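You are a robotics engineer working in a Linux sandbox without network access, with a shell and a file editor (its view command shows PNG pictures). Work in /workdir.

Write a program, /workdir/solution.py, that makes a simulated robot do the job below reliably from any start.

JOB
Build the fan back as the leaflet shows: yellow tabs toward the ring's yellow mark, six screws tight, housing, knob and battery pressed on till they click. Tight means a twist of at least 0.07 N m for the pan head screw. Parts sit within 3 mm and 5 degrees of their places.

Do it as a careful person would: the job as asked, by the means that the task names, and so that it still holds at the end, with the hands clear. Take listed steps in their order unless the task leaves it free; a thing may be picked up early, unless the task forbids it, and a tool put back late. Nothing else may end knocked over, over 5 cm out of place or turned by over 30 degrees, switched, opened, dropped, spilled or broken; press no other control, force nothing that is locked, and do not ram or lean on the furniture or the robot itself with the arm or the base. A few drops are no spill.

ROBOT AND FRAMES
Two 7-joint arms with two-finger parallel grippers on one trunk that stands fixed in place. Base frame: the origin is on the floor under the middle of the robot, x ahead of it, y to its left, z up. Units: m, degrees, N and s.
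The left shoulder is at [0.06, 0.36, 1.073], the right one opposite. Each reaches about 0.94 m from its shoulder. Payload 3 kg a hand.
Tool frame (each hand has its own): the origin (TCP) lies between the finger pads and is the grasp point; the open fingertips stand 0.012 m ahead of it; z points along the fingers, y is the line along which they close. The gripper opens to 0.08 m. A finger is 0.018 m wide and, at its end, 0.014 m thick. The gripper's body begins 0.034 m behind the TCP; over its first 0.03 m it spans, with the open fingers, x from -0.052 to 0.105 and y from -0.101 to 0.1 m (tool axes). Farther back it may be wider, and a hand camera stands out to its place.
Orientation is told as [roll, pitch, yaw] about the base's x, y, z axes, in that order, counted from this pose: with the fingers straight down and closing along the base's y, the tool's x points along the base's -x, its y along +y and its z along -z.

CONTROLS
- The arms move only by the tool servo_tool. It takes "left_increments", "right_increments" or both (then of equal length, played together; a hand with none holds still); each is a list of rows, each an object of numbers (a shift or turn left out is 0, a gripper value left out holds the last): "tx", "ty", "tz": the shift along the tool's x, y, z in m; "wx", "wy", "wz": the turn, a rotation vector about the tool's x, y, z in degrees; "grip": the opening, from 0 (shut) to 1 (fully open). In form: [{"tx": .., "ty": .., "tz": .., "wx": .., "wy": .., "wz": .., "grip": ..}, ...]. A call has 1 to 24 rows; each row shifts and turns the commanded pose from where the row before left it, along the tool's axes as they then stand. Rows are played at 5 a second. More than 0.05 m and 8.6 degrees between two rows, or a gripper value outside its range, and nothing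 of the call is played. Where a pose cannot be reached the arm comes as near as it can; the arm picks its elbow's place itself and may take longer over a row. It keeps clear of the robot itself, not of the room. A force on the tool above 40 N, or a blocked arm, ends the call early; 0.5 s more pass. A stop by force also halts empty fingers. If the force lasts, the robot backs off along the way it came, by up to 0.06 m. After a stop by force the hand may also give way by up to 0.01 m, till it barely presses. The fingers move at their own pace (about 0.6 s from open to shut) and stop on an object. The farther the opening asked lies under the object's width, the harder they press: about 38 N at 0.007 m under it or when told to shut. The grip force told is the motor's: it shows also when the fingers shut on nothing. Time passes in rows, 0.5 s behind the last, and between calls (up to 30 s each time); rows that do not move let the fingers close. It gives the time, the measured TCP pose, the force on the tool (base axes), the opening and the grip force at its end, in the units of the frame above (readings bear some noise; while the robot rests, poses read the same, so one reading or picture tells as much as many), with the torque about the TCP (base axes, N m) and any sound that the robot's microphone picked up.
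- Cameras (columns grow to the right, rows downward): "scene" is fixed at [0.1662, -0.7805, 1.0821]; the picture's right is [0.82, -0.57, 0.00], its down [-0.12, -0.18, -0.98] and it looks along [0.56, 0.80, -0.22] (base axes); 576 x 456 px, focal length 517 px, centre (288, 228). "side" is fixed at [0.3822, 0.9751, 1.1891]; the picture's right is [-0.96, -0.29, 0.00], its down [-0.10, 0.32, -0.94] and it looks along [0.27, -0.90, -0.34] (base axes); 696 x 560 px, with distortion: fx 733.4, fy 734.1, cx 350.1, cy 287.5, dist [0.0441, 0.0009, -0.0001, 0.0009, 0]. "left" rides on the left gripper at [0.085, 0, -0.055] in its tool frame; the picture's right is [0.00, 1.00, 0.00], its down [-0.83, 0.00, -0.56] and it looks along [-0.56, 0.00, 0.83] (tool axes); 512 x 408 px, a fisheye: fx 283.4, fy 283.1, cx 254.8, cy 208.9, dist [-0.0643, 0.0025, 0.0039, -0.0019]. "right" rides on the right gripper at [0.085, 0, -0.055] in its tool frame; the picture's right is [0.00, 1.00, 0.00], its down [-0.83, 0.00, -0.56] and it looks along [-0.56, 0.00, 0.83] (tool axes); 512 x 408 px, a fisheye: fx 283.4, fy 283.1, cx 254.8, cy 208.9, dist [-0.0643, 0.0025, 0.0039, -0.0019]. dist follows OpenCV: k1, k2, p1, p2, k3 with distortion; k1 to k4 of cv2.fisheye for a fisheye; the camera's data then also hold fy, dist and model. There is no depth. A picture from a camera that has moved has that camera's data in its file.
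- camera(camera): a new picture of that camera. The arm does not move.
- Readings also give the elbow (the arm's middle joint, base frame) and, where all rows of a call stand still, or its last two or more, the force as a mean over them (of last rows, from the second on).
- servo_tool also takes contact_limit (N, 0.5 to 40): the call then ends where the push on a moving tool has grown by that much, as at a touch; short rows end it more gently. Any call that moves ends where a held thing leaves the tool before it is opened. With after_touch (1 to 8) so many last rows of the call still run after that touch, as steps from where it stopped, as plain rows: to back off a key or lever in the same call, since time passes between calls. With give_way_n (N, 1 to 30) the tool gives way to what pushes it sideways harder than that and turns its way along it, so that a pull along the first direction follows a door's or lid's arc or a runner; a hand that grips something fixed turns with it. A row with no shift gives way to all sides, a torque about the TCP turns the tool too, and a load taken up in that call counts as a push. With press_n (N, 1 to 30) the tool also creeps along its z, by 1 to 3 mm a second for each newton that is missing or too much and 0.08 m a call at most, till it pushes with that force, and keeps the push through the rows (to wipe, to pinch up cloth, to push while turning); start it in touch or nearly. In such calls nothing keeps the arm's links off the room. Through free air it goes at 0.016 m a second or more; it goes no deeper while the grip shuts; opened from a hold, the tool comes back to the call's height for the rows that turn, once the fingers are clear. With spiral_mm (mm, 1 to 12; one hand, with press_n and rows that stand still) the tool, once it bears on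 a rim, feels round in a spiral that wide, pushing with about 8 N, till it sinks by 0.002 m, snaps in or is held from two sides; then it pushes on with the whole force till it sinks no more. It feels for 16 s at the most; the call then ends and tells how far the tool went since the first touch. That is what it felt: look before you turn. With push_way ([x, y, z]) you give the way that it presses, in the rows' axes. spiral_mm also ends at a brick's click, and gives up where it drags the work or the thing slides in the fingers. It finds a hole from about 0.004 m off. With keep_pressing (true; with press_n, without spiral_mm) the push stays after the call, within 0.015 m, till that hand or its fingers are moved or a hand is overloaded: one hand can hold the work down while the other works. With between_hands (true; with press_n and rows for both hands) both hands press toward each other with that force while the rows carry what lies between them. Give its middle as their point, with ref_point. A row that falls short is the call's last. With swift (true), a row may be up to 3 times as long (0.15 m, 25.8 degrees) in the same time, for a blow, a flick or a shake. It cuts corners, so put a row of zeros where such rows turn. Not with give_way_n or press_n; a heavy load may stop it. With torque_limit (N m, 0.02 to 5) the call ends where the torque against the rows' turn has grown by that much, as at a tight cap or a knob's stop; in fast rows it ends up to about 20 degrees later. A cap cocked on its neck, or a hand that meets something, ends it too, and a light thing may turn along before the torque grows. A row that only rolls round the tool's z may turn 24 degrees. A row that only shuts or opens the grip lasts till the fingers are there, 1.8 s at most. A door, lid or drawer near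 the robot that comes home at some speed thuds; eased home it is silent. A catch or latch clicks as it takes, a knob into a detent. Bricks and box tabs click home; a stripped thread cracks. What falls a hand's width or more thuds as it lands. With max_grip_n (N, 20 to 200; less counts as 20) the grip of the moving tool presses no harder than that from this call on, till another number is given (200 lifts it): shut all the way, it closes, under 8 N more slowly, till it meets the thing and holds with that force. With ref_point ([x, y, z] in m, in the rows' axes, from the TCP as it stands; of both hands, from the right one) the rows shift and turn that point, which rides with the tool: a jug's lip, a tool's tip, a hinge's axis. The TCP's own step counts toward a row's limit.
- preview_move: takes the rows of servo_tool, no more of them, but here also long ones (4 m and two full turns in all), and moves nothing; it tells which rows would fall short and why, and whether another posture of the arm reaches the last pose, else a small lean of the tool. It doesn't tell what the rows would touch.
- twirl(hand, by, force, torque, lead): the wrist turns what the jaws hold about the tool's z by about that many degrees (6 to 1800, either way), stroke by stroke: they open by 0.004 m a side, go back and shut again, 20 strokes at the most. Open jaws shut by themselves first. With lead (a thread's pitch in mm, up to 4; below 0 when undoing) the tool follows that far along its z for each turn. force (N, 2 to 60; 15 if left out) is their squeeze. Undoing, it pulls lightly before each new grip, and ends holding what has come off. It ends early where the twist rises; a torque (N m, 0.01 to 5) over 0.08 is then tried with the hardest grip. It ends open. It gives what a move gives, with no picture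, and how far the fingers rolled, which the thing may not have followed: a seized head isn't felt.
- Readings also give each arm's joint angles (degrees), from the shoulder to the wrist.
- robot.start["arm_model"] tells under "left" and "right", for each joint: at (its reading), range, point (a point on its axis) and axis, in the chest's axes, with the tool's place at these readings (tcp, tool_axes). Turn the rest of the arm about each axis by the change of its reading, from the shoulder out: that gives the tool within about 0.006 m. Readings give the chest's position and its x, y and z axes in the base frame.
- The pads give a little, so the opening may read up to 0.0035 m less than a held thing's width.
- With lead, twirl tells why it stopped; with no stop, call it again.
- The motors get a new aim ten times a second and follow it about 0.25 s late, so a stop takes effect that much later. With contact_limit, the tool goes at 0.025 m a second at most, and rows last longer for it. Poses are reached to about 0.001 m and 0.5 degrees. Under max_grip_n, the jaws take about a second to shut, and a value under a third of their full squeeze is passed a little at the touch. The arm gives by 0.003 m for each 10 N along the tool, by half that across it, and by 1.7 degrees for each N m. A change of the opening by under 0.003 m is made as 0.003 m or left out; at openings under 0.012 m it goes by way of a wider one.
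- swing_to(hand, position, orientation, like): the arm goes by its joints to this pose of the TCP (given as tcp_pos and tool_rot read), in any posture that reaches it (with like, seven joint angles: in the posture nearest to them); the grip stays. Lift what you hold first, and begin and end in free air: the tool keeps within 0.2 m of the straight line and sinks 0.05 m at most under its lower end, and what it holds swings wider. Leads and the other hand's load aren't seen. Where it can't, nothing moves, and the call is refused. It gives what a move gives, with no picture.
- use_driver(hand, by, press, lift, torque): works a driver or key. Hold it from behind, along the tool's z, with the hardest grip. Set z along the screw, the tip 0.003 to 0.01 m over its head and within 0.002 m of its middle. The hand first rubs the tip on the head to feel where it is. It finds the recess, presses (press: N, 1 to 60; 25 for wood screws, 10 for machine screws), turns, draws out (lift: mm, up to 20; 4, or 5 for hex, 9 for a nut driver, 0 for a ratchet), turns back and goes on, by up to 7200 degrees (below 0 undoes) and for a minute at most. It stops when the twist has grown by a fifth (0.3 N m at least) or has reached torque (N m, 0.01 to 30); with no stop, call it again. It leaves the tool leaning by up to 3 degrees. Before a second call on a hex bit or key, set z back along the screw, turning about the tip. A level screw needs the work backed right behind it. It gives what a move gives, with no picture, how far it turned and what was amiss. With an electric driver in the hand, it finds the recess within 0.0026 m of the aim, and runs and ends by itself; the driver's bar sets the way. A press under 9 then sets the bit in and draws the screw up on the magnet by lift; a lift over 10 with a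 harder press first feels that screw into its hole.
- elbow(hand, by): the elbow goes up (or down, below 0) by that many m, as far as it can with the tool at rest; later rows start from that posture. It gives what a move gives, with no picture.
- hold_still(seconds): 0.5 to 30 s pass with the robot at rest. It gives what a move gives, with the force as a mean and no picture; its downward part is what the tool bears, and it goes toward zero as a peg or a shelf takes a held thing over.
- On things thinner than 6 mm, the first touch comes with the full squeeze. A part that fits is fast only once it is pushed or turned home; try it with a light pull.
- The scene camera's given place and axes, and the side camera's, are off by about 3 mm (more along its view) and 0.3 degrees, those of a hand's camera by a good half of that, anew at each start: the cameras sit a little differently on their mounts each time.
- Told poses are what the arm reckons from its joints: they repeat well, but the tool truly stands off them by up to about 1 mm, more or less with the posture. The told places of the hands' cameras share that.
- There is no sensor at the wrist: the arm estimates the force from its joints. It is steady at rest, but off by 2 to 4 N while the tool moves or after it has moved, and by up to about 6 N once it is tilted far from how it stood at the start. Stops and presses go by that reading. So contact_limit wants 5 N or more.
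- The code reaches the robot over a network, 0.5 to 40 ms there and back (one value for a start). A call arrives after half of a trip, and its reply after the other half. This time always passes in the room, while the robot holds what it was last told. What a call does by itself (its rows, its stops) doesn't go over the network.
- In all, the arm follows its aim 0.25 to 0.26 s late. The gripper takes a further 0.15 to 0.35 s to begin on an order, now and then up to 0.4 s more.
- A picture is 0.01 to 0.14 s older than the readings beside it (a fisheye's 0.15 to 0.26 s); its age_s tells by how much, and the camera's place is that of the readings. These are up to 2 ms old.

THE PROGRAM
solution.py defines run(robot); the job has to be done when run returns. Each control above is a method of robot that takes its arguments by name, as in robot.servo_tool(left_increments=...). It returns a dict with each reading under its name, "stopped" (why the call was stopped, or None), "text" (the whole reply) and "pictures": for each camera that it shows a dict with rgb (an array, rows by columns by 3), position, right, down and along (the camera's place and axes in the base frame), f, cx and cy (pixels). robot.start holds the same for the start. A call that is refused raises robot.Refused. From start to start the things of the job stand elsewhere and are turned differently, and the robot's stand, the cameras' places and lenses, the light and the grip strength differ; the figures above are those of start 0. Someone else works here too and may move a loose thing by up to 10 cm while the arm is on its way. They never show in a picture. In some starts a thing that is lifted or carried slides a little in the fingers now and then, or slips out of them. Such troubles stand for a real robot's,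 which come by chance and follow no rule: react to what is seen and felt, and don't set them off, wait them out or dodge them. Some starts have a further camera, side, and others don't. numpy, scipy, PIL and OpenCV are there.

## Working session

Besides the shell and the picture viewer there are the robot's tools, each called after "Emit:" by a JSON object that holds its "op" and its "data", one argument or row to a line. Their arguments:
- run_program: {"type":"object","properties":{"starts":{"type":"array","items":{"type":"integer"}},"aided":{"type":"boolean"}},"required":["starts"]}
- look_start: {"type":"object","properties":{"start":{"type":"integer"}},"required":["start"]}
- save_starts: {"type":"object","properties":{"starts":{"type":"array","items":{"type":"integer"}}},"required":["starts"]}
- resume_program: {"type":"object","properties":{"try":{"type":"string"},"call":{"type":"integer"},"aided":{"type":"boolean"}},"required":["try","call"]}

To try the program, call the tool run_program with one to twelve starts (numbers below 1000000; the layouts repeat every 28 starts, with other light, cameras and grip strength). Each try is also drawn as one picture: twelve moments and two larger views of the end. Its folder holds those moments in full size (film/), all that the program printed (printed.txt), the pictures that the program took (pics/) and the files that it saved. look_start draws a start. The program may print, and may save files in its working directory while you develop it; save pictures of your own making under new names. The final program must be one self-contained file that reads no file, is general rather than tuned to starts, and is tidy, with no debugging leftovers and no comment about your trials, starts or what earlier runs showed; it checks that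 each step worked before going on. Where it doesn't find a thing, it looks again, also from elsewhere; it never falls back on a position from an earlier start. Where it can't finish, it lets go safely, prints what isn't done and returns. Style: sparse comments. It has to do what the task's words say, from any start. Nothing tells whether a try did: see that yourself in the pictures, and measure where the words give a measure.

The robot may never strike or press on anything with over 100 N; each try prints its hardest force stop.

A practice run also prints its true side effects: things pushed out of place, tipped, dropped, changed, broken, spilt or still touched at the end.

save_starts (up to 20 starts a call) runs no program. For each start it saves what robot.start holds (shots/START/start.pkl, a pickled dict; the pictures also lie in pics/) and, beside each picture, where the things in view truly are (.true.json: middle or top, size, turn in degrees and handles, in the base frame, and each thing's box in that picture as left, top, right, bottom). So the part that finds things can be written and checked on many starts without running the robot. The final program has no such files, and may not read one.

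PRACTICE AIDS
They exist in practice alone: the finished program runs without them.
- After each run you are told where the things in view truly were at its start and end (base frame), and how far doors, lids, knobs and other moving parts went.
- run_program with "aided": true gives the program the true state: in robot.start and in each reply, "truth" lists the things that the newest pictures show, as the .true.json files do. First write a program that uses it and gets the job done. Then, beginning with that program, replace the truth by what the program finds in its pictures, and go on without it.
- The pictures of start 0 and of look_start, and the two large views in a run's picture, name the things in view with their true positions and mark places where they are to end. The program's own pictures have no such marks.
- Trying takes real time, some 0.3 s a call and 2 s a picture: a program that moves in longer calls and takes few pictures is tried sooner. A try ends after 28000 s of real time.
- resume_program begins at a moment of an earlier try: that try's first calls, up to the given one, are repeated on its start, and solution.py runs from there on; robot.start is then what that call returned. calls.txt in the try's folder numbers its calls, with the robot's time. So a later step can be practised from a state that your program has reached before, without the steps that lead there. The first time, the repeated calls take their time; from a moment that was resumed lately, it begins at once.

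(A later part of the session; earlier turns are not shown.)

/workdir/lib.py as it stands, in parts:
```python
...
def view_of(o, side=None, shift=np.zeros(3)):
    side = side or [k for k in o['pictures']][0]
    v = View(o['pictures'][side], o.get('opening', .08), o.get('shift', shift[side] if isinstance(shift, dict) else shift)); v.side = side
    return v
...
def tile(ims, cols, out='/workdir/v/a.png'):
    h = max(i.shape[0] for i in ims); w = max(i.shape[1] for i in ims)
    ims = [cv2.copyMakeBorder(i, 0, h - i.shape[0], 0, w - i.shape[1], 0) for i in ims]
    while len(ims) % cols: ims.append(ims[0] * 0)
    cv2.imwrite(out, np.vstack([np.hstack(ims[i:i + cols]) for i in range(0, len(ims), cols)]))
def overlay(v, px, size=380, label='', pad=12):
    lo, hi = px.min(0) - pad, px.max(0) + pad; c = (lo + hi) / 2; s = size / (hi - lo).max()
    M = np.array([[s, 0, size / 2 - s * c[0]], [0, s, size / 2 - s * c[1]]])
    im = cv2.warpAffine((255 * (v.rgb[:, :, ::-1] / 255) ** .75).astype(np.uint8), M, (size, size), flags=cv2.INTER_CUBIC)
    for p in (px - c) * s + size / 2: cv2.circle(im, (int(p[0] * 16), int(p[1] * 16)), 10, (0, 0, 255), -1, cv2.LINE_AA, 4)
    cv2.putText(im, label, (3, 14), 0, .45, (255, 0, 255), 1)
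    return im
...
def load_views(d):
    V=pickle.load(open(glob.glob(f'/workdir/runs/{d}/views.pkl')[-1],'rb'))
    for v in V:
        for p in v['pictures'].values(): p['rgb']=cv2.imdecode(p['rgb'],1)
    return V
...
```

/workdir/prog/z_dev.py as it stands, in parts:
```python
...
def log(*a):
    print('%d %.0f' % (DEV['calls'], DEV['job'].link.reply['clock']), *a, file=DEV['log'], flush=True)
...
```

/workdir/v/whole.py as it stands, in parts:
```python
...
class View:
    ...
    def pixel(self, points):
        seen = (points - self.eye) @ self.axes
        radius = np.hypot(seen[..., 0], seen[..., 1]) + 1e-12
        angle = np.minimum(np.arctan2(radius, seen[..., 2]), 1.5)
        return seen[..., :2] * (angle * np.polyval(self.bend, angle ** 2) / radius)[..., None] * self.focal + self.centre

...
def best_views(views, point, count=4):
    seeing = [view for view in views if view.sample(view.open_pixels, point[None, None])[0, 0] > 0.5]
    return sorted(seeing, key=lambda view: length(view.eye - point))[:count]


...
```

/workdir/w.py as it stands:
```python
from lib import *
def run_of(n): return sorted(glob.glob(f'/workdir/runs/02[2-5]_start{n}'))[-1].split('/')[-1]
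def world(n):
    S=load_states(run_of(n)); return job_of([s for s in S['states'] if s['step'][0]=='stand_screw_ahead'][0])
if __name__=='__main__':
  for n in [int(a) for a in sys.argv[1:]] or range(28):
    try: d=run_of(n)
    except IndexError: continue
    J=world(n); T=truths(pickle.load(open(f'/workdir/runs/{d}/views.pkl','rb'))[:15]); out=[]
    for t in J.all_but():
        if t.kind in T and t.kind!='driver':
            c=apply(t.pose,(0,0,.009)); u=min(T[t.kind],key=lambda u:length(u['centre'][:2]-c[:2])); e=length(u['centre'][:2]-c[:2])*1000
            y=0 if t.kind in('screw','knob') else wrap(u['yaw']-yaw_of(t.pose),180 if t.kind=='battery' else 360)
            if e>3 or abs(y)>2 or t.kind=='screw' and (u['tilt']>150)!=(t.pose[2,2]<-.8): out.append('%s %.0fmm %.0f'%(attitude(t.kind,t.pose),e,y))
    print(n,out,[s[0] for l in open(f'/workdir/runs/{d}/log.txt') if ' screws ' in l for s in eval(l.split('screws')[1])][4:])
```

Emit:
{"op": "run_program", "data": {
  "starts": [13,15,16,17,18,19,20,21,22,23,24,25],
  "aided": true
}}

```text
start 13: the program ran to its end; ended at 59 s after 47 calls; force stops 0; side effects: none; picture: runs/024_start13/film.png
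truly, at the start (base frame, m): domed wire guard middle [0.799, 0.456, 0.787], turned -74.0 degrees; short carry handle middle [0.892, -0.088, 0.773], turned 78.0 degrees; pan head screw middle [0.605, -0.087, 0.754], turned 9.0 degrees; pan head screw middle [0.584, -0.173, 0.754], turned -95.0 degrees; pan head screw middle [0.643, -0.113, 0.754], turned -123.0 degrees; pan head screw middle [0.586, -0.254, 0.754], turned 122.0 degrees; control housing middle [0.771, -0.273, 0.766], turned -95.0 degrees; ribbed speed knob middle [0.671, -0.208, 0.758], turned -102.0 degrees; small battery middle [0.647, -0.405, 0.772], turned 100.0 degrees; rim ring middle [0.755, 0.1, 0.778], turned -90.0 degrees; electric cross screwdriver middle [0.879, -0.233, 0.909], turned -90.0 degrees; cross screwdriver middle [0.88, -0.316, 0.851], turned -90.0 degrees; way bar (green end pushed in: it drives in; red: o middle [0.874, -0.233, 0.858], slid to 0.005 (shut -0.005, open 0.005)
truly, at the end (base frame, m): domed wire guard middle [0.799, 0.456, 0.787], turned -74.0 degrees; short carry handle middle [0.892, -0.088, 0.773], turned 78.0 degrees; pan head screw middle [0.605, -0.087, 0.754], turned 9.0 degrees; pan head screw middle [0.584, -0.173, 0.754], turned -95.0 degrees; pan head screw middle [0.643, -0.113, 0.754], turned -123.0 degrees; pan head screw middle [0.586, -0.254, 0.754], turned 122.0 degrees; pan head screw middle [0.795, -0.092, 0.754], turned 8.0 degrees; control housing middle [0.771, -0.273, 0.766], turned -95.0 degrees; ribbed speed knob middle [0.671, -0.208, 0.758], turned -102.0 degrees; small battery middle [0.647, -0.405, 0.772], turned 100.0 degrees; electric cross screwdriver middle [0.879, -0.233, 0.909], turned -90.0 degrees; way bar (green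 end pushed in: it drives in; red: o middle [0.874, -0.233, 0.858], slid to 0.005 (shut -0.005, open 0.005); cross screwdriver middle [0.88, -0.316, 0.851], turned -90.0 degrees; electric cross screwdriver shaft middle [0.88, -0.233, 0.805], turned to -0.0 degrees (shut 0.0, open 360.0); rim ring middle [0.755, 0.1, 0.778], turned -90.0 degrees; leaflet middle [1.11, 0.079, 0.883], turned -93.0 degrees
truly, parts that move: way bar (green end pushed in: it drives in; red: o slides from -5 (shut) to 5 (open) mm: 5 at the start, 5 to 5 on the way, 5 at the end; electric cross screwdriver shaft turns from 0 (shut) to 360 (open) degrees: -0 at the start, -0 to -0 on the way, -0 at the end

start 15: the program ran to its end; ended at 58 s after 47 calls; force stops 0; side effects: none; picture: runs/024_start15/film.png
truly, at the start (base frame, m): domed wire guard middle [0.602, 0.585, 0.787], turned 15.0 degrees; short carry handle middle [0.654, -0.015, 0.773], turned 163.0 degrees; pan head screw middle [0.613, -0.306, 0.754], turned -154.0 degrees; pan head screw middle [0.794, 0.032, 0.754], turned 163.0 degrees; pan head screw middle [0.439, -0.228, 0.754], turned -53.0 degrees; pan head screw middle [0.518, -0.207, 0.754], turned -20.0 degrees; pan head screw middle [0.722, 0.008, 0.754], turned -18.0 degrees; pan head screw middle [0.594, -0.275, 0.754], turned 33.0 degrees; control housing middle [0.608, -0.179, 0.766], turned -89.0 degrees; ribbed speed knob middle [0.505, 0.01, 0.758], turned 78.0 degrees; small battery middle [0.483, -0.09, 0.772], turned -46.0 degrees; electric cross screwdriver middle [0.729, -0.133, 0.909], turned -90.0 degrees; cross screwdriver middle [0.73, -0.216, 0.851], turned -90.0 degrees; way bar (green end pushed in: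 it drives in; red: o middle [0.724, -0.133, 0.858], slid to 0.005 (shut -0.005, open 0.005); rim ring middle [0.605, 0.2, 0.778], turned -90.0 degrees; electric cross screwdriver shaft middle [0.73, -0.133, 0.805], turned to -0.0 degrees (shut 0.0, open 360.0)
truly, at the end (base frame, m): domed wire guard middle [0.602, 0.585, 0.787], turned 15.0 degrees; short carry handle middle [0.654, -0.015, 0.773], turned 163.0 degrees; pan head screw middle [0.613, -0.306, 0.754], turned -154.0 degrees; pan head screw middle [0.794, 0.032, 0.754], turned 163.0 degrees; pan head screw middle [0.439, -0.228, 0.754], turned -53.0 degrees; pan head screw middle [0.518, -0.207, 0.754], turned -20.0 degrees; pan head screw middle [0.722, 0.008, 0.754], turned -18.0 degrees; pan head screw middle [0.594, -0.275, 0.754], turned 33.0 degrees; control housing middle [0.608, -0.179, 0.766], turned -89.0 degrees; ribbed speed knob middle [0.505, 0.01, 0.758], turned 78.0 degrees; small battery middle [0.483, -0.09, 0.772], turned -46.0 degrees; electric cross screwdriver middle [0.729, -0.133, 0.909], turned -90.0 degrees; way bar (green end pushed in: it drives in; red: o middle [0.724, -0.133, 0.858], slid to 0.005 (shut -0.005, open 0.005); cross screwdriver middle [0.73, -0.216, 0.851], turned -90.0 degrees; electric cross screwdriver shaft middle [0.73, -0.133, 0.805], turned to -0.0 degrees (shut 0.0, open 360.0); rim ring middle [0.605, 0.2, 0.778], turned -90.0 degrees
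truly, parts that move: way bar (green end pushed in: it drives in; red: o slides from -5 (shut) to 5 (open) mm: 5 at the start, 5 to 5 on the way, 5 at the end; electric cross screwdriver shaft turns from 0 (shut) to 360 (open) degrees: -0 at the start, -0 to -0 on the way, -0 at the end

start 16: the program ran to its end; ended at 60 s after 46 calls; force stops 0; side effects: none; picture: runs/024_start16/film.png
truly, at the start (base frame, m): domed wire guard middle [0.742, 0.452, 0.787], turned -91.0 degrees; short carry handle middle [0.928, -0.113, 0.773], turned 83.0 degrees; pan head screw middle [0.539, -0.278, 0.754], turned 52.0 degrees; pan head screw middle [0.527, -0.181, 0.754], turned -68.0 degrees; pan head screw middle [0.52, -0.32, 0.753], turned -143.0 degrees; pan head screw middle [0.701, -0.211, 0.754], turned 36.0 degrees; pan head screw middle [0.739, -0.121, 0.754], turned 30.0 degrees; pan head screw middle [0.618, -0.242, 0.753], turned -139.0 degrees; control housing middle [0.67, -0.37, 0.766], turned -7.0 degrees; ribbed speed knob middle [0.771, -0.069, 0.758], turned -85.0 degrees; small battery middle [0.578, -0.102, 0.772], turned -137.0 degrees; rim ring middle [0.705, 0.1, 0.778], turned -90.0 degrees; electric cross screwdriver middle [0.829, -0.233, 0.909], turned -90.0 degrees; cross screwdriver middle [0.83, -0.316, 0.851], turned -90.0 degrees; way bar (green end pushed in: it drives in; red: o middle [0.824, -0.233, 0.858], slid to 0.005 (shut -0.005, open 0.005); electric cross screwdriver shaft middle [0.83, -0.233, 0.805], turned to -0.0 degrees (shut 0.0, open 360.0)
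truly, at the end (base frame, m): domed wire guard middle [0.742, 0.452, 0.787], turned -91.0 degrees; short carry handle middle [0.928, -0.113, 0.773], turned 83.0 degrees; pan head screw middle [0.539, -0.278, 0.754], turned 52.0 degrees; pan head screw middle [0.527, -0.181, 0.754], turned -68.0 degrees; pan head screw middle [0.52, -0.32, 0.753], turned -143.0 degrees; pan head screw middle [0.701, -0.211, 0.754], turned 36.0 degrees; pan head screw middle [0.739, -0.121, 0.754], turned 30.0 degrees; pan head screw middle [0.618, -0.242, 0.753], turned -139.0 degrees; control housing middle [0.67, -0.37, 0.766], turned -7.0 degrees; ribbed speed knob middle [0.771, -0.069, 0.758], turned -85.0 degrees; small battery middle [0.578, -0.102, 0.772], turned -137.0 degrees; electric cross screwdriver middle [0.829, -0.233, 0.909], turned -90.0 degrees; way bar (green end pushed in: it drives in; red: o middle [0.824, -0.233, 0.858], slid to 0.005 (shut -0.005, open 0.005); cross screwdriver middle [0.83, -0.316, 0.851], turned -90.0 degrees; electric cross screwdriver shaft middle [0.83, -0.233, 0.805], turned to -0.0 degrees (shut 0.0, open 360.0); rim ring middle [0.705, 0.1, 0.778], turned -90.0 degrees
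truly, parts that move: way bar (green end pushed in: it drives in; red: o slides from -5 (shut) to 5 (open) mm: 5 at the start, 5 to 5 on the way, 5 at the end; electric cross screwdriver shaft turns from 0 (shut) to 360 (open) degrees: -0 at the start, -0 to -0 on the way, -0 at the end

start 17: the program ran to its end; ended at 62 s after 48 calls; force stops 0; side effects: none; picture: runs/024_start17/film.png
truly, at the start (base frame, m): domed wire guard middle [0.524, 0.42, 0.787], turned 9.0 degrees; short carry handle middle [0.63, -0.156, 0.773], turned -131.0 degrees; pan head screw middle [0.601, -0.239, 0.754], turned 30.0 degrees; pan head screw middle [0.488, -0.253, 0.754], turned -35.0 degrees; pan head screw middle [0.461, -0.345, 0.754], turned -91.0 degrees; pan head screw middle [0.74, -0.038, 0.753], turned 5.0 degrees; pan head screw middle [0.728, -0.139, 0.754], turned -19.0 degrees; pan head screw middle [0.398, -0.286, 0.753], turned -108.0 degrees; control housing middle [0.566, -0.35, 0.766], turned -106.0 degrees; ribbed speed knob middle [0.373, -0.328, 0.758], turned 162.0 degrees; small battery middle [0.439, -0.162, 0.772], turned 81.0 degrees; electric cross screwdriver middle [0.679, -0.283, 0.909], turned -90.0 degrees; cross screwdriver middle [0.68, -0.366, 0.851], turned -90.0 degrees; way bar (green end pushed in: it drives in; red: o middle [0.674, -0.283, 0.858], slid to 0.005 (shut -0.005, open 0.005); rim ring middle [0.555, 0.05, 0.778], turned -90.0 degrees; electric cross screwdriver shaft middle [0.68, -0.283, 0.805], turned to -0.0 degrees (shut 0.0, open 360.0)
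truly, at the end (base frame, m): domed wire guard middle [0.524, 0.42, 0.787], turned 9.0 degrees; short carry handle middle [0.63, -0.156, 0.773], turned -131.0 degrees; pan head screw middle [0.601, -0.239, 0.754], turned 30.0 degrees; pan head screw middle [0.488, -0.253, 0.754], turned -35.0 degrees; pan head screw middle [0.461, -0.345, 0.754], turned -91.0 degrees; pan head screw middle [0.74, -0.038, 0.753], turned 5.0 degrees; pan head screw middle [0.728, -0.139, 0.754], turned -19.0 degrees; pan head screw middle [0.398, -0.286, 0.753], turned -108.0 degrees; control housing middle [0.566, -0.35, 0.766], turned -106.0 degrees; ribbed speed knob middle [0.373, -0.328, 0.758], turned 162.0 degrees; small battery middle [0.439, -0.162, 0.772], turned 81.0 degrees; electric cross screwdriver middle [0.679, -0.283, 0.909], turned -90.0 degrees; way bar (green end pushed in: it drives in; red: o middle [0.674, -0.283, 0.858], slid to 0.005 (shut -0.005, open 0.005); cross screwdriver middle [0.68, -0.366, 0.851], turned -90.0 degrees; electric cross screwdriver shaft middle [0.68, -0.283, 0.805], turned to -0.0 degrees (shut 0.0, open 360.0); leaflet middle [0.888, -0.017, 0.883], turned -86.0 degrees
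truly, parts that move: way bar (green end pushed in: it drives in; red: o slides from -5 (shut) to 5 (open) mm: 5 at the start, 5 to 5 on the way, 5 at the end; electric cross screwdriver shaft turns from 0 (shut) to 360 (open) degrees: -0 at the start, -0 to -0 on the way, -0 at the end

start 18: the program ran to its end; ended at 65 s after 46 calls; force stops 0; side effects: none; picture: runs/024_start18/film.png
truly, at the start (base frame, m): domed wire guard middle [0.702, 0.404, 0.787], turned 163.0 degrees; short carry handle middle [0.736, -0.223, 0.773], turned -86.0 degrees; pan head screw middle [0.504, -0.2, 0.754], turned -70.0 degrees; pan head screw middle [0.481, -0.333, 0.754], turned 48.0 degrees; pan head screw middle [0.464, -0.19, 0.754], turned -79.0 degrees; pan head screw middle [0.846, -0.167, 0.754], turned -165.0 degrees; pan head screw middle [0.508, -0.294, 0.753], turned -160.0 degrees; pan head screw middle [0.471, -0.295, 0.754], turned -125.0 degrees; control housing middle [0.66, -0.402, 0.766], turned -85.0 degrees; ribbed speed knob middle [0.856, -0.059, 0.758], turned -166.0 degrees; small battery middle [0.57, -0.388, 0.772], turned 151.0 degrees; electric cross screwdriver middle [0.779, -0.333, 0.909], turned -90.0 degrees; cross screwdriver middle [0.78, -0.416, 0.851], turned -90.0 degrees; way bar (green end pushed in: it drives in; red: o middle [0.774, -0.333, 0.858], slid to 0.005 (shut -0.005, open 0.005); rim ring middle [0.655, 0.0, 0.778], turned -90.0 degrees; electric cross screwdriver shaft middle [0.78, -0.333, 0.805], turned to -0.0 degrees (shut 0.0, open 360.0)
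truly, at the end (base frame, m): domed wire guard middle [0.702, 0.404, 0.787], turned 163.0 degrees; short carry handle middle [0.736, -0.223, 0.773], turned -86.0 degrees; pan head screw middle [0.504, -0.2, 0.754], turned -70.0 degrees; pan head screw middle [0.481, -0.333, 0.754], turned 48.0 degrees; pan head screw middle [0.464, -0.19, 0.754], turned -79.0 degrees; pan head screw middle [0.846, -0.167, 0.754], turned -165.0 degrees; pan head screw middle [0.508, -0.294, 0.753], turned -160.0 degrees; pan head screw middle [0.471, -0.295, 0.754], turned -125.0 degrees; control housing middle [0.66, -0.402, 0.766], turned -85.0 degrees; ribbed speed knob middle [0.856, -0.059, 0.758], turned -166.0 degrees; small battery middle [0.57, -0.388, 0.772], turned 151.0 degrees; electric cross screwdriver middle [0.779, -0.333, 0.909], turned -90.0 degrees; way bar (green end pushed in: it drives in; red: o middle [0.774, -0.333, 0.858], slid to 0.005 (shut -0.005, open 0.005); cross screwdriver middle [0.78, -0.416, 0.851], turned -90.0 degrees; electric cross screwdriver shaft middle [0.78, -0.333, 0.805], turned to -0.0 degrees (shut 0.0, open 360.0); rim ring middle [0.655, 0.0, 0.778], turned -90.0 degrees
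truly, parts that move: way bar (green end pushed in: it drives in; red: o slides from -5 (shut) to 5 (open) mm: 5 at the start, 5 to 5 on the way, 5 at the end; electric cross screwdriver shaft turns from 0 (shut) to 360 (open) degrees: -0 at the start, -0 to -0 on the way, -0 at the end

start 19: the program ran to its end; ended at 60 s after 48 calls; force stops 0; side effects: none; picture: runs/024_start19/film.png
truly, at the start (base frame, m): domed wire guard middle [0.694, 0.422, 0.787], turned -127.0 degrees; short carry handle middle [0.791, -0.124, 0.773], turned -90.0 degrees; pan head screw middle [0.771, -0.072, 0.754], turned -125.0 degrees; pan head screw middle [0.585, -0.272, 0.754], turned -163.0 degrees; pan head screw middle [0.617, -0.177, 0.754], turned -84.0 degrees; pan head screw middle [0.766, -0.177, 0.754], turned -73.0 degrees; pan head screw middle [0.869, -0.08, 0.754], turned 125.0 degrees; control housing middle [0.719, -0.263, 0.766], turned -84.0 degrees; ribbed speed knob middle [0.529, -0.226, 0.758], turned -112.0 degrees; small battery middle [0.598, -0.342, 0.772], turned -92.0 degrees; electric cross screwdriver middle [0.829, -0.233, 0.909], turned -90.0 degrees; cross screwdriver middle [0.83, -0.316, 0.851], turned -90.0 degrees; rim ring middle [0.705, 0.1, 0.778], turned -90.0 degrees; way bar (green end pushed in: it drives in; red: o middle [0.824, -0.233, 0.858], slid to 0.005 (shut -0.005, open 0.005); electric cross screwdriver shaft middle [0.83, -0.233, 0.805], turned to -0.0 degrees (shut 0.0, open 360.0)
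truly, at the end (base frame, m): domed wire guard middle [0.694, 0.422, 0.787], turned -127.0 degrees; short carry handle middle [0.791, -0.124, 0.773], turned -90.0 degrees; pan head screw middle [0.771, -0.072, 0.754], turned -125.0 degrees; pan head screw middle [0.585, -0.272, 0.754], turned -163.0 degrees; pan head screw middle [0.617, -0.177, 0.754], turned -84.0 degrees; pan head screw middle [0.826, -0.074, 0.754], turned 56.0 degrees; pan head screw middle [0.766, -0.177, 0.754], turned -73.0 degrees; pan head screw middle [0.869, -0.08, 0.754], turned 125.0 degrees; control housing middle [0.719, -0.263, 0.766], turned -84.0 degrees; ribbed speed knob middle [0.529, -0.226, 0.758], turned -112.0 degrees; small battery middle [0.598, -0.342, 0.772], turned -92.0 degrees; electric cross screwdriver middle [0.829, -0.233, 0.909], turned -90.0 degrees; way bar (green end pushed in: it drives in; red: o middle [0.824, -0.233, 0.858], slid to 0.005 (shut -0.005, open 0.005); cross screwdriver middle [0.83, -0.316, 0.851], turned -90.0 degrees; electric cross screwdriver shaft middle [0.83, -0.233, 0.805], turned to -0.0 degrees (shut 0.0, open 360.0); leaflet middle [0.992, 0.043, 0.883], turned -91.0 degrees
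truly, parts that move: way bar (green end pushed in: it drives in; red: o slides from -5 (shut) to 5 (open) mm: 5 at the start, 5 to 5 on the way, 5 at the end; electric cross screwdriver shaft turns from 0 (shut) to 360 (open) degrees: -0 at the start, -0 to -0 on the way, -0 at the end

start 20: the program ran to its end; ended at 60 s after 46 calls; force stops 0; side effects: none; picture: runs/024_start20/film.png
truly, at the start (base frame, m): domed wire guard middle [0.656, 0.285, 0.787], turned -129.0 degrees; short carry handle middle [0.737, -0.293, 0.773], turned -86.0 degrees; pan head screw middle [0.472, -0.428, 0.754], turned 122.0 degrees; pan head screw middle [0.481, -0.254, 0.753], turned -63.0 degrees; pan head screw middle [0.498, -0.289, 0.754], turned 61.0 degrees; pan head screw middle [0.46, -0.197, 0.753], turned 123.0 degrees; pan head screw middle [0.829, -0.298, 0.754], turned 168.0 degrees; control housing middle [0.646, -0.512, 0.766], turned 63.0 degrees; ribbed speed knob middle [0.554, -0.271, 0.758], turned 95.0 degrees; small battery middle [0.541, -0.403, 0.772], turned 131.0 degrees; electric cross screwdriver middle [0.779, -0.383, 0.909], turned -90.0 degrees; cross screwdriver middle [0.78, -0.466, 0.851], turned -90.0 degrees; way bar (green end pushed in: it drives in; red: o middle [0.774, -0.383, 0.858], slid to 0.005 (shut -0.005, open 0.005); rim ring middle [0.655, -0.05, 0.778], turned -90.0 degrees
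truly, at the end (base frame, m): domed wire guard middle [0.656, 0.285, 0.787], turned -129.0 degrees; short carry handle middle [0.737, -0.293, 0.773], turned -86.0 degrees; pan head screw middle [0.472, -0.428, 0.754], turned 122.0 degrees; pan head screw middle [0.804, -0.244, 0.754], turned 179.0 degrees; pan head screw middle [0.481, -0.254, 0.753], turned -63.0 degrees; pan head screw middle [0.498, -0.289, 0.754], turned 61.0 degrees; pan head screw middle [0.46, -0.197, 0.753], turned 123.0 degrees; pan head screw middle [0.829, -0.298, 0.754], turned 168.0 degrees; control housing middle [0.646, -0.512, 0.766], turned 63.0 degrees; ribbed speed knob middle [0.554, -0.271, 0.758], turned 95.0 degrees; small battery middle [0.541, -0.403, 0.772], turned 131.0 degrees; electric cross screwdriver middle [0.779, -0.383, 0.909], turned -90.0 degrees; way bar (green end pushed in: it drives in; red: o middle [0.774, -0.383, 0.858], slid to 0.005 (shut -0.005, open 0.005); cross screwdriver middle [0.78, -0.466, 0.851], turned -90.0 degrees; electric cross screwdriver shaft middle [0.78, -0.383, 0.805], turned to -0.0 degrees (shut 0.0, open 360.0); leaflet middle [0.972, -0.139, 0.883], turned -88.0 degrees
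truly, parts that move: way bar (green end pushed in: it drives in; red: o slides from -5 (shut) to 5 (open) mm: 5 at the start, 5 to 5 on the way, 5 at the end; electric cross screwdriver shaft turns from 0 (shut) to 360 (open) degrees: -0 at the start, -0 to -0 on the way, -0 at the end

start 21: the program ran to its end; ended at 57 s after 47 calls; force stops 0; side effects: none; picture: runs/024_start21/film.png
truly, at the start (base frame, m): domed wire guard middle [0.644, 0.405, 0.787], turned 2.0 degrees; short carry handle middle [0.685, -0.124, 0.773], turned -84.0 degrees; pan head screw middle [0.485, -0.121, 0.754], turned -177.0 degrees; pan head screw middle [0.436, -0.244, 0.754], turned 49.0 degrees; pan head screw middle [0.662, -0.172, 0.754], turned -20.0 degrees; pan head screw middle [0.507, -0.16, 0.754], turned -160.0 degrees; pan head screw middle [0.455, -0.063, 0.759], turned -144.0 degrees; pan head screw middle [0.769, -0.142, 0.754], turned -138.0 degrees; control housing middle [0.626, -0.308, 0.766], turned -104.0 degrees; ribbed speed knob middle [0.506, -0.203, 0.758], turned -30.0 degrees; small battery middle [0.502, -0.327, 0.772], turned 70.0 degrees; electric cross screwdriver middle [0.729, -0.233, 0.909], turned -90.0 degrees; cross screwdriver middle [0.73, -0.316, 0.851], turned -90.0 degrees; way bar (green end pushed in: it drives in; red: o middle [0.724, -0.233, 0.858], slid to 0.005 (shut -0.005, open 0.005); electric cross screwdriver shaft middle [0.73, -0.233, 0.805], turned to -0.0 degrees (shut 0.0, open 360.0); rim ring middle [0.605, 0.1, 0.778], turned -90.0 degrees
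truly, at the end (base frame, m): domed wire guard middle [0.644, 0.405, 0.787], turned 2.0 degrees; short carry handle middle [0.685, -0.124, 0.773], turned -84.0 degrees; pan head screw middle [0.485, -0.121, 0.754], turned -177.0 degrees; pan head screw middle [0.436, -0.244, 0.754], turned 49.0 degrees; pan head screw middle [0.662, -0.172, 0.754], turned -20.0 degrees; pan head screw middle [0.507, -0.16, 0.754], turned -160.0 degrees; pan head screw middle [0.455, -0.063, 0.759], turned -144.0 degrees; pan head screw middle [0.769, -0.142, 0.754], turned -138.0 degrees; control housing middle [0.626, -0.308, 0.766], turned -104.0 degrees; ribbed speed knob middle [0.506, -0.203, 0.758], turned -30.0 degrees; small battery middle [0.502, -0.327, 0.772], turned 70.0 degrees; electric cross screwdriver middle [0.729, -0.233, 0.909], turned -90.0 degrees; way bar (green end pushed in: it drives in; red: o middle [0.724, -0.233, 0.858], slid to 0.005 (shut -0.005, open 0.005); cross screwdriver middle [0.73, -0.316, 0.851], turned -90.0 degrees; electric cross screwdriver shaft middle [0.73, -0.233, 0.805], turned to -0.0 degrees (shut 0.0, open 360.0); leaflet middle [0.924, 0.084, 0.883], turned -81.0 degrees
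truly, parts that move: way bar (green end pushed in: it drives in; red: o slides from -5 (shut) to 5 (open) mm: 5 at the start, 5 to 5 on the way, 5 at the end; electric cross screwdriver shaft turns from 0 (shut) to 360 (open) degrees: -0 at the start, -0 to -0 on the way, -0 at the end

start 22: the program ran to its end; ended at 57 s after 47 calls; force stops 0; side effects: none; picture: runs/024_start22/film.png
truly, at the start (base frame, m): domed wire guard middle [0.663, 0.342, 0.787], turned 61.0 degrees; short carry handle middle [0.81, -0.198, 0.773], turned -89.0 degrees; pan head screw middle [0.531, -0.227, 0.754], turned -140.0 degrees; pan head screw middle [0.598, -0.266, 0.753], turned 136.0 degrees; pan head screw middle [0.531, -0.42, 0.754], turned -50.0 degrees; pan head screw middle [0.751, -0.265, 0.754], turned -9.0 degrees; pan head screw middle [0.581, -0.433, 0.753], turned -149.0 degrees; pan head screw middle [0.656, -0.163, 0.759], turned -31.0 degrees; control housing middle [0.739, -0.387, 0.766], turned -105.0 degrees; ribbed speed knob middle [0.558, -0.355, 0.758], turned 77.0 degrees; small battery middle [0.644, -0.368, 0.772], turned -175.0 degrees; rim ring middle [0.705, 0.0, 0.778], turned -90.0 degrees
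truly, at the end (base frame, m): domed wire guard middle [0.663, 0.342, 0.787], turned 61.0 degrees; short carry handle middle [0.81, -0.198, 0.773], turned -89.0 degrees; pan head screw middle [0.531, -0.227, 0.754], turned -140.0 degrees; pan head screw middle [0.598, -0.266, 0.753], turned 136.0 degrees; pan head screw middle [0.531, -0.42, 0.754], turned -50.0 degrees; pan head screw middle [0.751, -0.265, 0.754], turned -9.0 degrees; pan head screw middle [0.581, -0.433, 0.753], turned -149.0 degrees; pan head screw middle [0.656, -0.163, 0.759], turned -31.0 degrees; control housing middle [0.739, -0.387, 0.766], turned -105.0 degrees; ribbed speed knob middle [0.558, -0.355, 0.758], turned 77.0 degrees; small battery middle [0.644, -0.368, 0.772], turned -175.0 degrees; electric cross screwdriver middle [0.829, -0.333, 0.909], turned -90.0 degrees; way bar (green end pushed in: it drives in; red: o middle [0.824, -0.333, 0.858], slid to 0.005 (shut -0.005, open 0.005); cross screwdriver middle [0.83, -0.416, 0.851], turned -90.0 degrees; electric cross screwdriver shaft middle [0.83, -0.333, 0.805], turned to -0.0 degrees (shut 0.0, open 360.0); rim ring middle [0.705, 0.0, 0.778], turned -90.0 degrees
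truly, parts that move: way bar (green end pushed in: it drives in; red: o slides from -5 (shut) to 5 (open) mm: 5 at the start, 5 to 5 on the way, 5 at the end; electric cross screwdriver shaft turns from 0 (shut) to 360 (open) degrees: -0 at the start, -0 to -0 on the way, -0 at the end

start 23: the program ran to its end; ended at 61 s after 48 calls; force stops 0; side effects: none; picture: runs/024_start23/film.png
truly, at the start (base frame, m): domed wire guard middle [0.64, 0.508, 0.787], turned 26.0 degrees; short carry handle middle [0.677, -0.092, 0.773], turned -89.0 degrees; pan head screw middle [0.771, -0.121, 0.754], turned -17.0 degrees; pan head screw middle [0.559, -0.27, 0.754], turned -143.0 degrees; pan head screw middle [0.573, -0.305, 0.753], turned -107.0 degrees; pan head screw middle [0.727, -0.147, 0.754], turned 77.0 degrees; pan head screw middle [0.468, -0.114, 0.754], turned -116.0 degrees; pan head screw middle [0.496, -0.188, 0.753], turned -180.0 degrees; control housing middle [0.654, -0.373, 0.766], turned 75.0 degrees; ribbed speed knob middle [0.447, -0.233, 0.758], turned 52.0 degrees; small battery middle [0.636, -0.227, 0.772], turned -163.0 degrees; electric cross screwdriver middle [0.729, -0.233, 0.909], turned -90.0 degrees; cross screwdriver middle [0.73, -0.316, 0.851], turned -90.0 degrees; way bar (green end pushed in: it drives in; red: o middle [0.724, -0.233, 0.858], slid to 0.005 (shut -0.005, open 0.005); electric cross screwdriver shaft middle [0.73, -0.233, 0.805], turned to -0.0 degrees (shut 0.0, open 360.0); rim ring middle [0.605, 0.1, 0.778], turned -90.0 degrees
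truly, at the end (base frame, m): domed wire guard middle [0.64, 0.508, 0.787], turned 26.0 degrees; short carry handle middle [0.677, -0.092, 0.773], turned -89.0 degrees; pan head screw middle [0.771, -0.121, 0.754], turned -17.0 degrees; pan head screw middle [0.559, -0.27, 0.754], turned -143.0 degrees; pan head screw middle [0.573, -0.305, 0.753], turned -107.0 degrees; pan head screw middle [0.727, -0.147, 0.754], turned 77.0 degrees; pan head screw middle [0.468, -0.114, 0.754], turned -116.0 degrees; pan head screw middle [0.496, -0.188, 0.753], turned -180.0 degrees; control housing middle [0.654, -0.373, 0.766], turned 75.0 degrees; ribbed speed knob middle [0.447, -0.233, 0.758], turned 52.0 degrees; small battery middle [0.636, -0.227, 0.772], turned -163.0 degrees; electric cross screwdriver middle [0.729, -0.233, 0.909], turned -90.0 degrees; way bar (green end pushed in: it drives in; red: o middle [0.724, -0.233, 0.858], slid to 0.005 (shut -0.005, open 0.005); cross screwdriver middle [0.73, -0.316, 0.851], turned -90.0 degrees; electric cross screwdriver shaft middle [0.73, -0.233, 0.805], turned to -0.0 degrees (shut 0.0, open 360.0); leaflet middle [0.925, 0.033, 0.883], turned -85.0 degrees
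truly, parts that move: way bar (green end pushed in: it drives in; red: o slides from -5 (shut) to 5 (open) mm: 5 at the start, 5 to 5 on the way, 5 at the end; electric cross screwdriver shaft turns from 0 (shut) to 360 (open) degrees: -0 at the start, -0 to -0 on the way, -0 at the end

start 24: the program ran to its end; ended at 61 s after 47 calls; force stops 0; side effects: none; picture: runs/024_start24/film.png
truly, at the start (base frame, m): domed wire guard middle [0.699, 0.237, 0.787], turned -5.0 degrees; short carry handle middle [0.806, -0.28, 0.773], turned 52.0 degrees; pan head screw middle [0.526, -0.349, 0.754], turned 108.0 degrees; pan head screw middle [0.468, -0.186, 0.754], turned -79.0 degrees; pan head screw middle [0.561, -0.269, 0.754], turned -141.0 degrees; pan head screw middle [0.605, -0.214, 0.754], turned 32.0 degrees; pan head screw middle [0.628, -0.375, 0.754], turned 11.0 degrees; pan head screw middle [0.713, -0.367, 0.754], turned -158.0 degrees; control housing middle [0.689, -0.512, 0.766], turned 128.0 degrees; ribbed speed knob middle [0.46, -0.343, 0.758], turned 128.0 degrees; small battery middle [0.57, -0.489, 0.772], turned -100.0 degrees; rim ring middle [0.655, -0.05, 0.778], turned -90.0 degrees; electric cross screwdriver middle [0.779, -0.383, 0.909], turned -90.0 degrees; cross screwdriver middle [0.78, -0.466, 0.851], turned -90.0 degrees; way bar (green end pushed in: it drives in; red: o middle [0.774, -0.383, 0.858], slid to 0.005 (shut -0.005, open 0.005)
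truly, at the end (base frame, m): domed wire guard middle [0.699, 0.237, 0.787], turned -5.0 degrees; short carry handle middle [0.806, -0.28, 0.773], turned 52.0 degrees; pan head screw middle [0.526, -0.349, 0.754], turned 108.0 degrees; pan head screw middle [0.468, -0.186, 0.754], turned -79.0 degrees; pan head screw middle [0.561, -0.269, 0.754], turned -141.0 degrees; pan head screw middle [0.605, -0.214, 0.754], turned 32.0 degrees; pan head screw middle [0.628, -0.375, 0.754], turned 11.0 degrees; pan head screw middle [0.713, -0.367, 0.754], turned -158.0 degrees; control housing middle [0.689, -0.512, 0.766], turned 128.0 degrees; ribbed speed knob middle [0.46, -0.343, 0.758], turned 128.0 degrees; small battery middle [0.57, -0.489, 0.772], turned -100.0 degrees; electric cross screwdriver middle [0.779, -0.383, 0.909], turned -90.0 degrees; way bar (green end pushed in: it drives in; red: o middle [0.774, -0.383, 0.858], slid to 0.005 (shut -0.005, open 0.005); cross screwdriver middle [0.78, -0.466, 0.851], turned -90.0 degrees; electric cross screwdriver shaft middle [0.78, -0.383, 0.805], turned to -0.0 degrees (shut 0.0, open 360.0); rim ring middle [0.655, -0.05, 0.778], turned -90.0 degrees
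truly, parts that move: way bar (green end pushed in: it drives in; red: o slides from -5 (shut) to 5 (open) mm: 5 at the start, 5 to 5 on the way, 5 at the end; electric cross screwdriver shaft turns from 0 (shut) to 360 (open) degrees: -0 at the start, -0 to -0 on the way, -0 at the end

start 25: the program ran to its end; ended at 59 s after 48 calls; force stops 0; side effects: none; picture: runs/024_start25/film.png
truly, at the start (base frame, m): domed wire guard middle [0.754, 0.38, 0.787], turned -27.0 degrees; short carry handle middle [0.648, -0.366, 0.773], turned -125.0 degrees; pan head screw middle [0.83, -0.256, 0.753], turned 9.0 degrees; pan head screw middle [0.642, -0.452, 0.754], turned -34.0 degrees; pan head screw middle [0.626, -0.24, 0.753], turned -161.0 degrees; pan head screw middle [0.758, -0.397, 0.754], turned 16.0 degrees; pan head screw middle [0.779, -0.432, 0.754], turned -37.0 degrees; pan head screw middle [0.739, -0.453, 0.753], turned -141.0 degrees; control housing middle [0.783, -0.326, 0.766], turned 171.0 degrees; ribbed speed knob middle [0.832, -0.201, 0.758], turned -102.0 degrees; small battery middle [0.9, -0.226, 0.772], turned 162.0 degrees; rim ring middle [0.755, 0.0, 0.778], turned -90.0 degrees
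truly, at the end (base frame, m): domed wire guard middle [0.754, 0.38, 0.787], turned -27.0 degrees; short carry handle middle [0.648, -0.366, 0.773], turned -125.0 degrees; pan head screw middle [0.83, -0.256, 0.753], turned 9.0 degrees; pan head screw middle [0.642, -0.452, 0.754], turned -34.0 degrees; pan head screw middle [0.626, -0.24, 0.753], turned -161.0 degrees; pan head screw middle [0.758, -0.397, 0.754], turned 16.0 degrees; pan head screw middle [0.779, -0.432, 0.754], turned -37.0 degrees; pan head screw middle [0.739, -0.453, 0.753], turned -141.0 degrees; control housing middle [0.783, -0.326, 0.766], turned 171.0 degrees; ribbed speed knob middle [0.832, -0.201, 0.758], turned -102.0 degrees; small battery middle [0.9, -0.226, 0.772], turned 162.0 degrees; electric cross screwdriver middle [0.879, -0.333, 0.909], turned -90.0 degrees; way bar (green end pushed in: it drives in; red: o middle [0.874, -0.333, 0.858], slid to 0.005 (shut -0.005, open 0.005); cross screwdriver middle [0.88, -0.416, 0.851], turned -90.0 degrees; electric cross screwdriver shaft middle [0.88, -0.333, 0.805], turned to -0.0 degrees (shut 0.0, open 360.0); leaflet middle [1.086, -0.066, 0.883], turned -87.0 degrees
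truly, parts that move: way bar (green end pushed in: it drives in; red: o slides from -5 (shut) to 5 (open) mm: 5 at the start, 5 to 5 on the way, 5 at the end; electric cross screwdriver shaft turns from 0 (shut) to 360 (open) degrees: -0 at the start, -0 to -0 on the way, -0 at the end
```

Emit:
{"op": "run_program", "data": {
  "starts": [26,27],
  "aided": true
}}

```text
start 26: the program ran to its end; ended at 61 s after 47 calls; force stops 0; side effects: none; picture: runs/025_start26/film.png
truly, at the start (base frame, m): domed wire guard middle [0.642, 0.505, 0.787], turned -92.0 degrees; short carry handle middle [0.753, -0.121, 0.773], turned 103.0 degrees; pan head screw middle [0.59, -0.311, 0.754], turned -58.0 degrees; pan head screw middle [0.556, -0.126, 0.754], turned 97.0 degrees; pan head screw middle [0.522, -0.153, 0.754], turned 147.0 degrees; pan head screw middle [0.631, -0.334, 0.753], turned 114.0 degrees; pan head screw middle [0.457, -0.062, 0.754], turned -51.0 degrees; pan head screw middle [0.485, -0.113, 0.754], turned 7.0 degrees; control housing middle [0.694, -0.248, 0.766], turned -89.0 degrees; ribbed speed knob middle [0.599, -0.259, 0.758], turned 26.0 degrees; small battery middle [0.501, -0.25, 0.772], turned -88.0 degrees; rim ring middle [0.655, 0.1, 0.778], turned -90.0 degrees; electric cross screwdriver middle [0.779, -0.233, 0.909], turned -90.0 degrees; cross screwdriver middle [0.78, -0.316, 0.851], turned -90.0 degrees; way bar (green end pushed in: it drives in; red: o middle [0.774, -0.233, 0.858], slid to 0.005 (shut -0.005, open 0.005); electric cross screwdriver shaft middle [0.78, -0.233, 0.805], turned to -0.0 degrees (shut 0.0, open 360.0)
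truly, at the end (base frame, m): domed wire guard middle [0.642, 0.505, 0.787], turned -92.0 degrees; short carry handle middle [0.753, -0.121, 0.773], turned 103.0 degrees; pan head screw middle [0.59, -0.311, 0.754], turned -58.0 degrees; pan head screw middle [0.556, -0.126, 0.754], turned 97.0 degrees; pan head screw middle [0.522, -0.153, 0.754], turned 147.0 degrees; pan head screw middle [0.631, -0.334, 0.753], turned 114.0 degrees; pan head screw middle [0.457, -0.062, 0.754], turned -51.0 degrees; pan head screw middle [0.485, -0.113, 0.754], turned 7.0 degrees; control housing middle [0.694, -0.248, 0.766], turned -89.0 degrees; ribbed speed knob middle [0.599, -0.259, 0.758], turned 26.0 degrees; small battery middle [0.501, -0.25, 0.772], turned -88.0 degrees; electric cross screwdriver middle [0.779, -0.233, 0.909], turned -90.0 degrees; way bar (green end pushed in: it drives in; red: o middle [0.774, -0.233, 0.858], slid to 0.005 (shut -0.005, open 0.005); cross screwdriver middle [0.78, -0.316, 0.851], turned -90.0 degrees; electric cross screwdriver shaft middle [0.78, -0.233, 0.805], turned to -0.0 degrees (shut 0.0, open 360.0); rim ring middle [0.655, 0.1, 0.778], turned -90.0 degrees
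truly, parts that move: way bar (green end pushed in: it drives in; red: o slides from -5 (shut) to 5 (open) mm: 5 at the start, 5 to 5 on the way, 5 at the end; electric cross screwdriver shaft turns from 0 (shut) to 360 (open) degrees: -0 at the start, -0 to -0 on the way, -0 at the end

start 27: the program ran to its end; ended at 57 s after 46 calls; force stops 0; side effects: none; picture: runs/025_start27/film.png
truly, at the start (base frame, m): domed wire guard middle [0.847, 0.448, 0.787], turned -72.0 degrees; short carry handle middle [0.636, -0.198, 0.773], turned 0.0 degrees; pan head screw middle [0.78, -0.149, 0.754], turned -106.0 degrees; pan head screw middle [0.586, -0.143, 0.754], turned -102.0 degrees; pan head screw middle [0.565, -0.252, 0.753], turned -151.0 degrees; pan head screw middle [0.704, -0.268, 0.754], turned -26.0 degrees; pan head screw middle [0.846, -0.132, 0.754], turned 85.0 degrees; pan head screw middle [0.804, -0.342, 0.754], turned -125.0 degrees; control housing middle [0.742, -0.434, 0.766], turned 95.0 degrees; ribbed speed knob middle [0.887, -0.172, 0.758], turned 111.0 degrees; small battery middle [0.601, -0.336, 0.772], turned -79.0 degrees; rim ring middle [0.755, 0.05, 0.778], turned -90.0 degrees
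truly, at the end (base frame, m): domed wire guard middle [0.847, 0.448, 0.787], turned -72.0 degrees; short carry handle middle [0.636, -0.198, 0.773], turned 0.0 degrees; pan head screw middle [0.78, -0.149, 0.754], turned -106.0 degrees; pan head screw middle [0.586, -0.143, 0.754], turned -102.0 degrees; pan head screw middle [0.565, -0.252, 0.753], turned -151.0 degrees; pan head screw middle [0.704, -0.268, 0.754], turned -26.0 degrees; pan head screw middle [0.846, -0.132, 0.754], turned 85.0 degrees; pan head screw middle [0.804, -0.342, 0.754], turned -125.0 degrees; control housing middle [0.742, -0.434, 0.766], turned 95.0 degrees; ribbed speed knob middle [0.887, -0.172, 0.758], turned 111.0 degrees; small battery middle [0.601, -0.336, 0.772], turned -79.0 degrees; electric cross screwdriver middle [0.879, -0.283, 0.909], turned -90.0 degrees; way bar (green end pushed in: it drives in; red: o middle [0.874, -0.283, 0.858], slid to 0.005 (shut -0.005, open 0.005); cross screwdriver middle [0.88, -0.366, 0.851], turned -90.0 degrees; electric cross screwdriver shaft middle [0.88, -0.283, 0.805], turned to -0.0 degrees (shut 0.0, open 360.0); leaflet middle [1.036, -0.037, 0.883], turned -89.0 degrees
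truly, parts that move: way bar (green end pushed in: it drives in; red: o slides from -5 (shut) to 5 (open) mm: 5 at the start, 5 to 5 on the way, 5 at the end; electric cross screwdriver shaft turns from 0 (shut) to 360 (open) degrees: -0 at the start, -0 to -0 on the way, -0 at the end
```

```bash
cd /workdir && export OMP_NUM_THREADS=1 OPENBLAS_NUM_THREADS=1; python w.py 13 15 16 17 18 19 20 21 22 23 24 25 26 27; cat > t6.py <<'E'
from w import *
ims=[]
for n in (0,4,9,13,19,20):
    d=run_of(n); V=[view_of(v) for v in load_views(d)[7:15]]; J=world(n)
    L=[s for l in open(f'/workdir/runs/{d}/log.txt') if ' screws ' in l for s in eval(l.split('screws')[1])]
    for s in L[5:8]:
        if len(s)<3: continue
        p=np.array([s[2]/1000,s[3]/1000,.753]); v=best_views(V,p)[0]
        ims.append(overlay(v,v.pixel(p[None]),200,'%d %.2f %s'%(n,s[0],((p-J['jig'].place)[:2]*1000).round()),25))
tile(ims,6)
E
python t6.py
```

```text
13 [] [0.93, 0.93, 0.88, 0.86, 0.84]
15 [] [0.93, 0.92, 0.88, 0.83, 0.78]
16 [] [0.94, 0.93, 0.88, 0.82, 0.71]
17 [] [0.93, 0.93, 0.88, 0.84, 0.78]
18 ['lying screw 5mm 0'] [0.93, 0.93, 0.87, 0.85, 0.71]
19 [] [0.92, 0.92, 0.88, 0.83, 0.76]
20 [] [0.91, 0.91, 0.87, 0.83, 0.83]
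21 ['lying screw 812mm 0'] [0.92, 0.87, 0.87, 0.84, 0.79]
22 [] [0.92, 0.88, 0.87, 0.83, 0.79]
23 ['lying screw 261mm 0'] [0.93, 0.92, 0.9, 0.87, 0.82]
24 ['lying screw 3mm 0'] [0.93, 0.91, 0.88, 0.85, 0.71]
25 [] [0.95, 0.94, 0.88, 0.82, 0.77]
26 [] [0.92, 0.9, 0.88, 0.73, 0.7]
27 [] [0.92, 0.91, 0.89, 0.84, 0.6]
```

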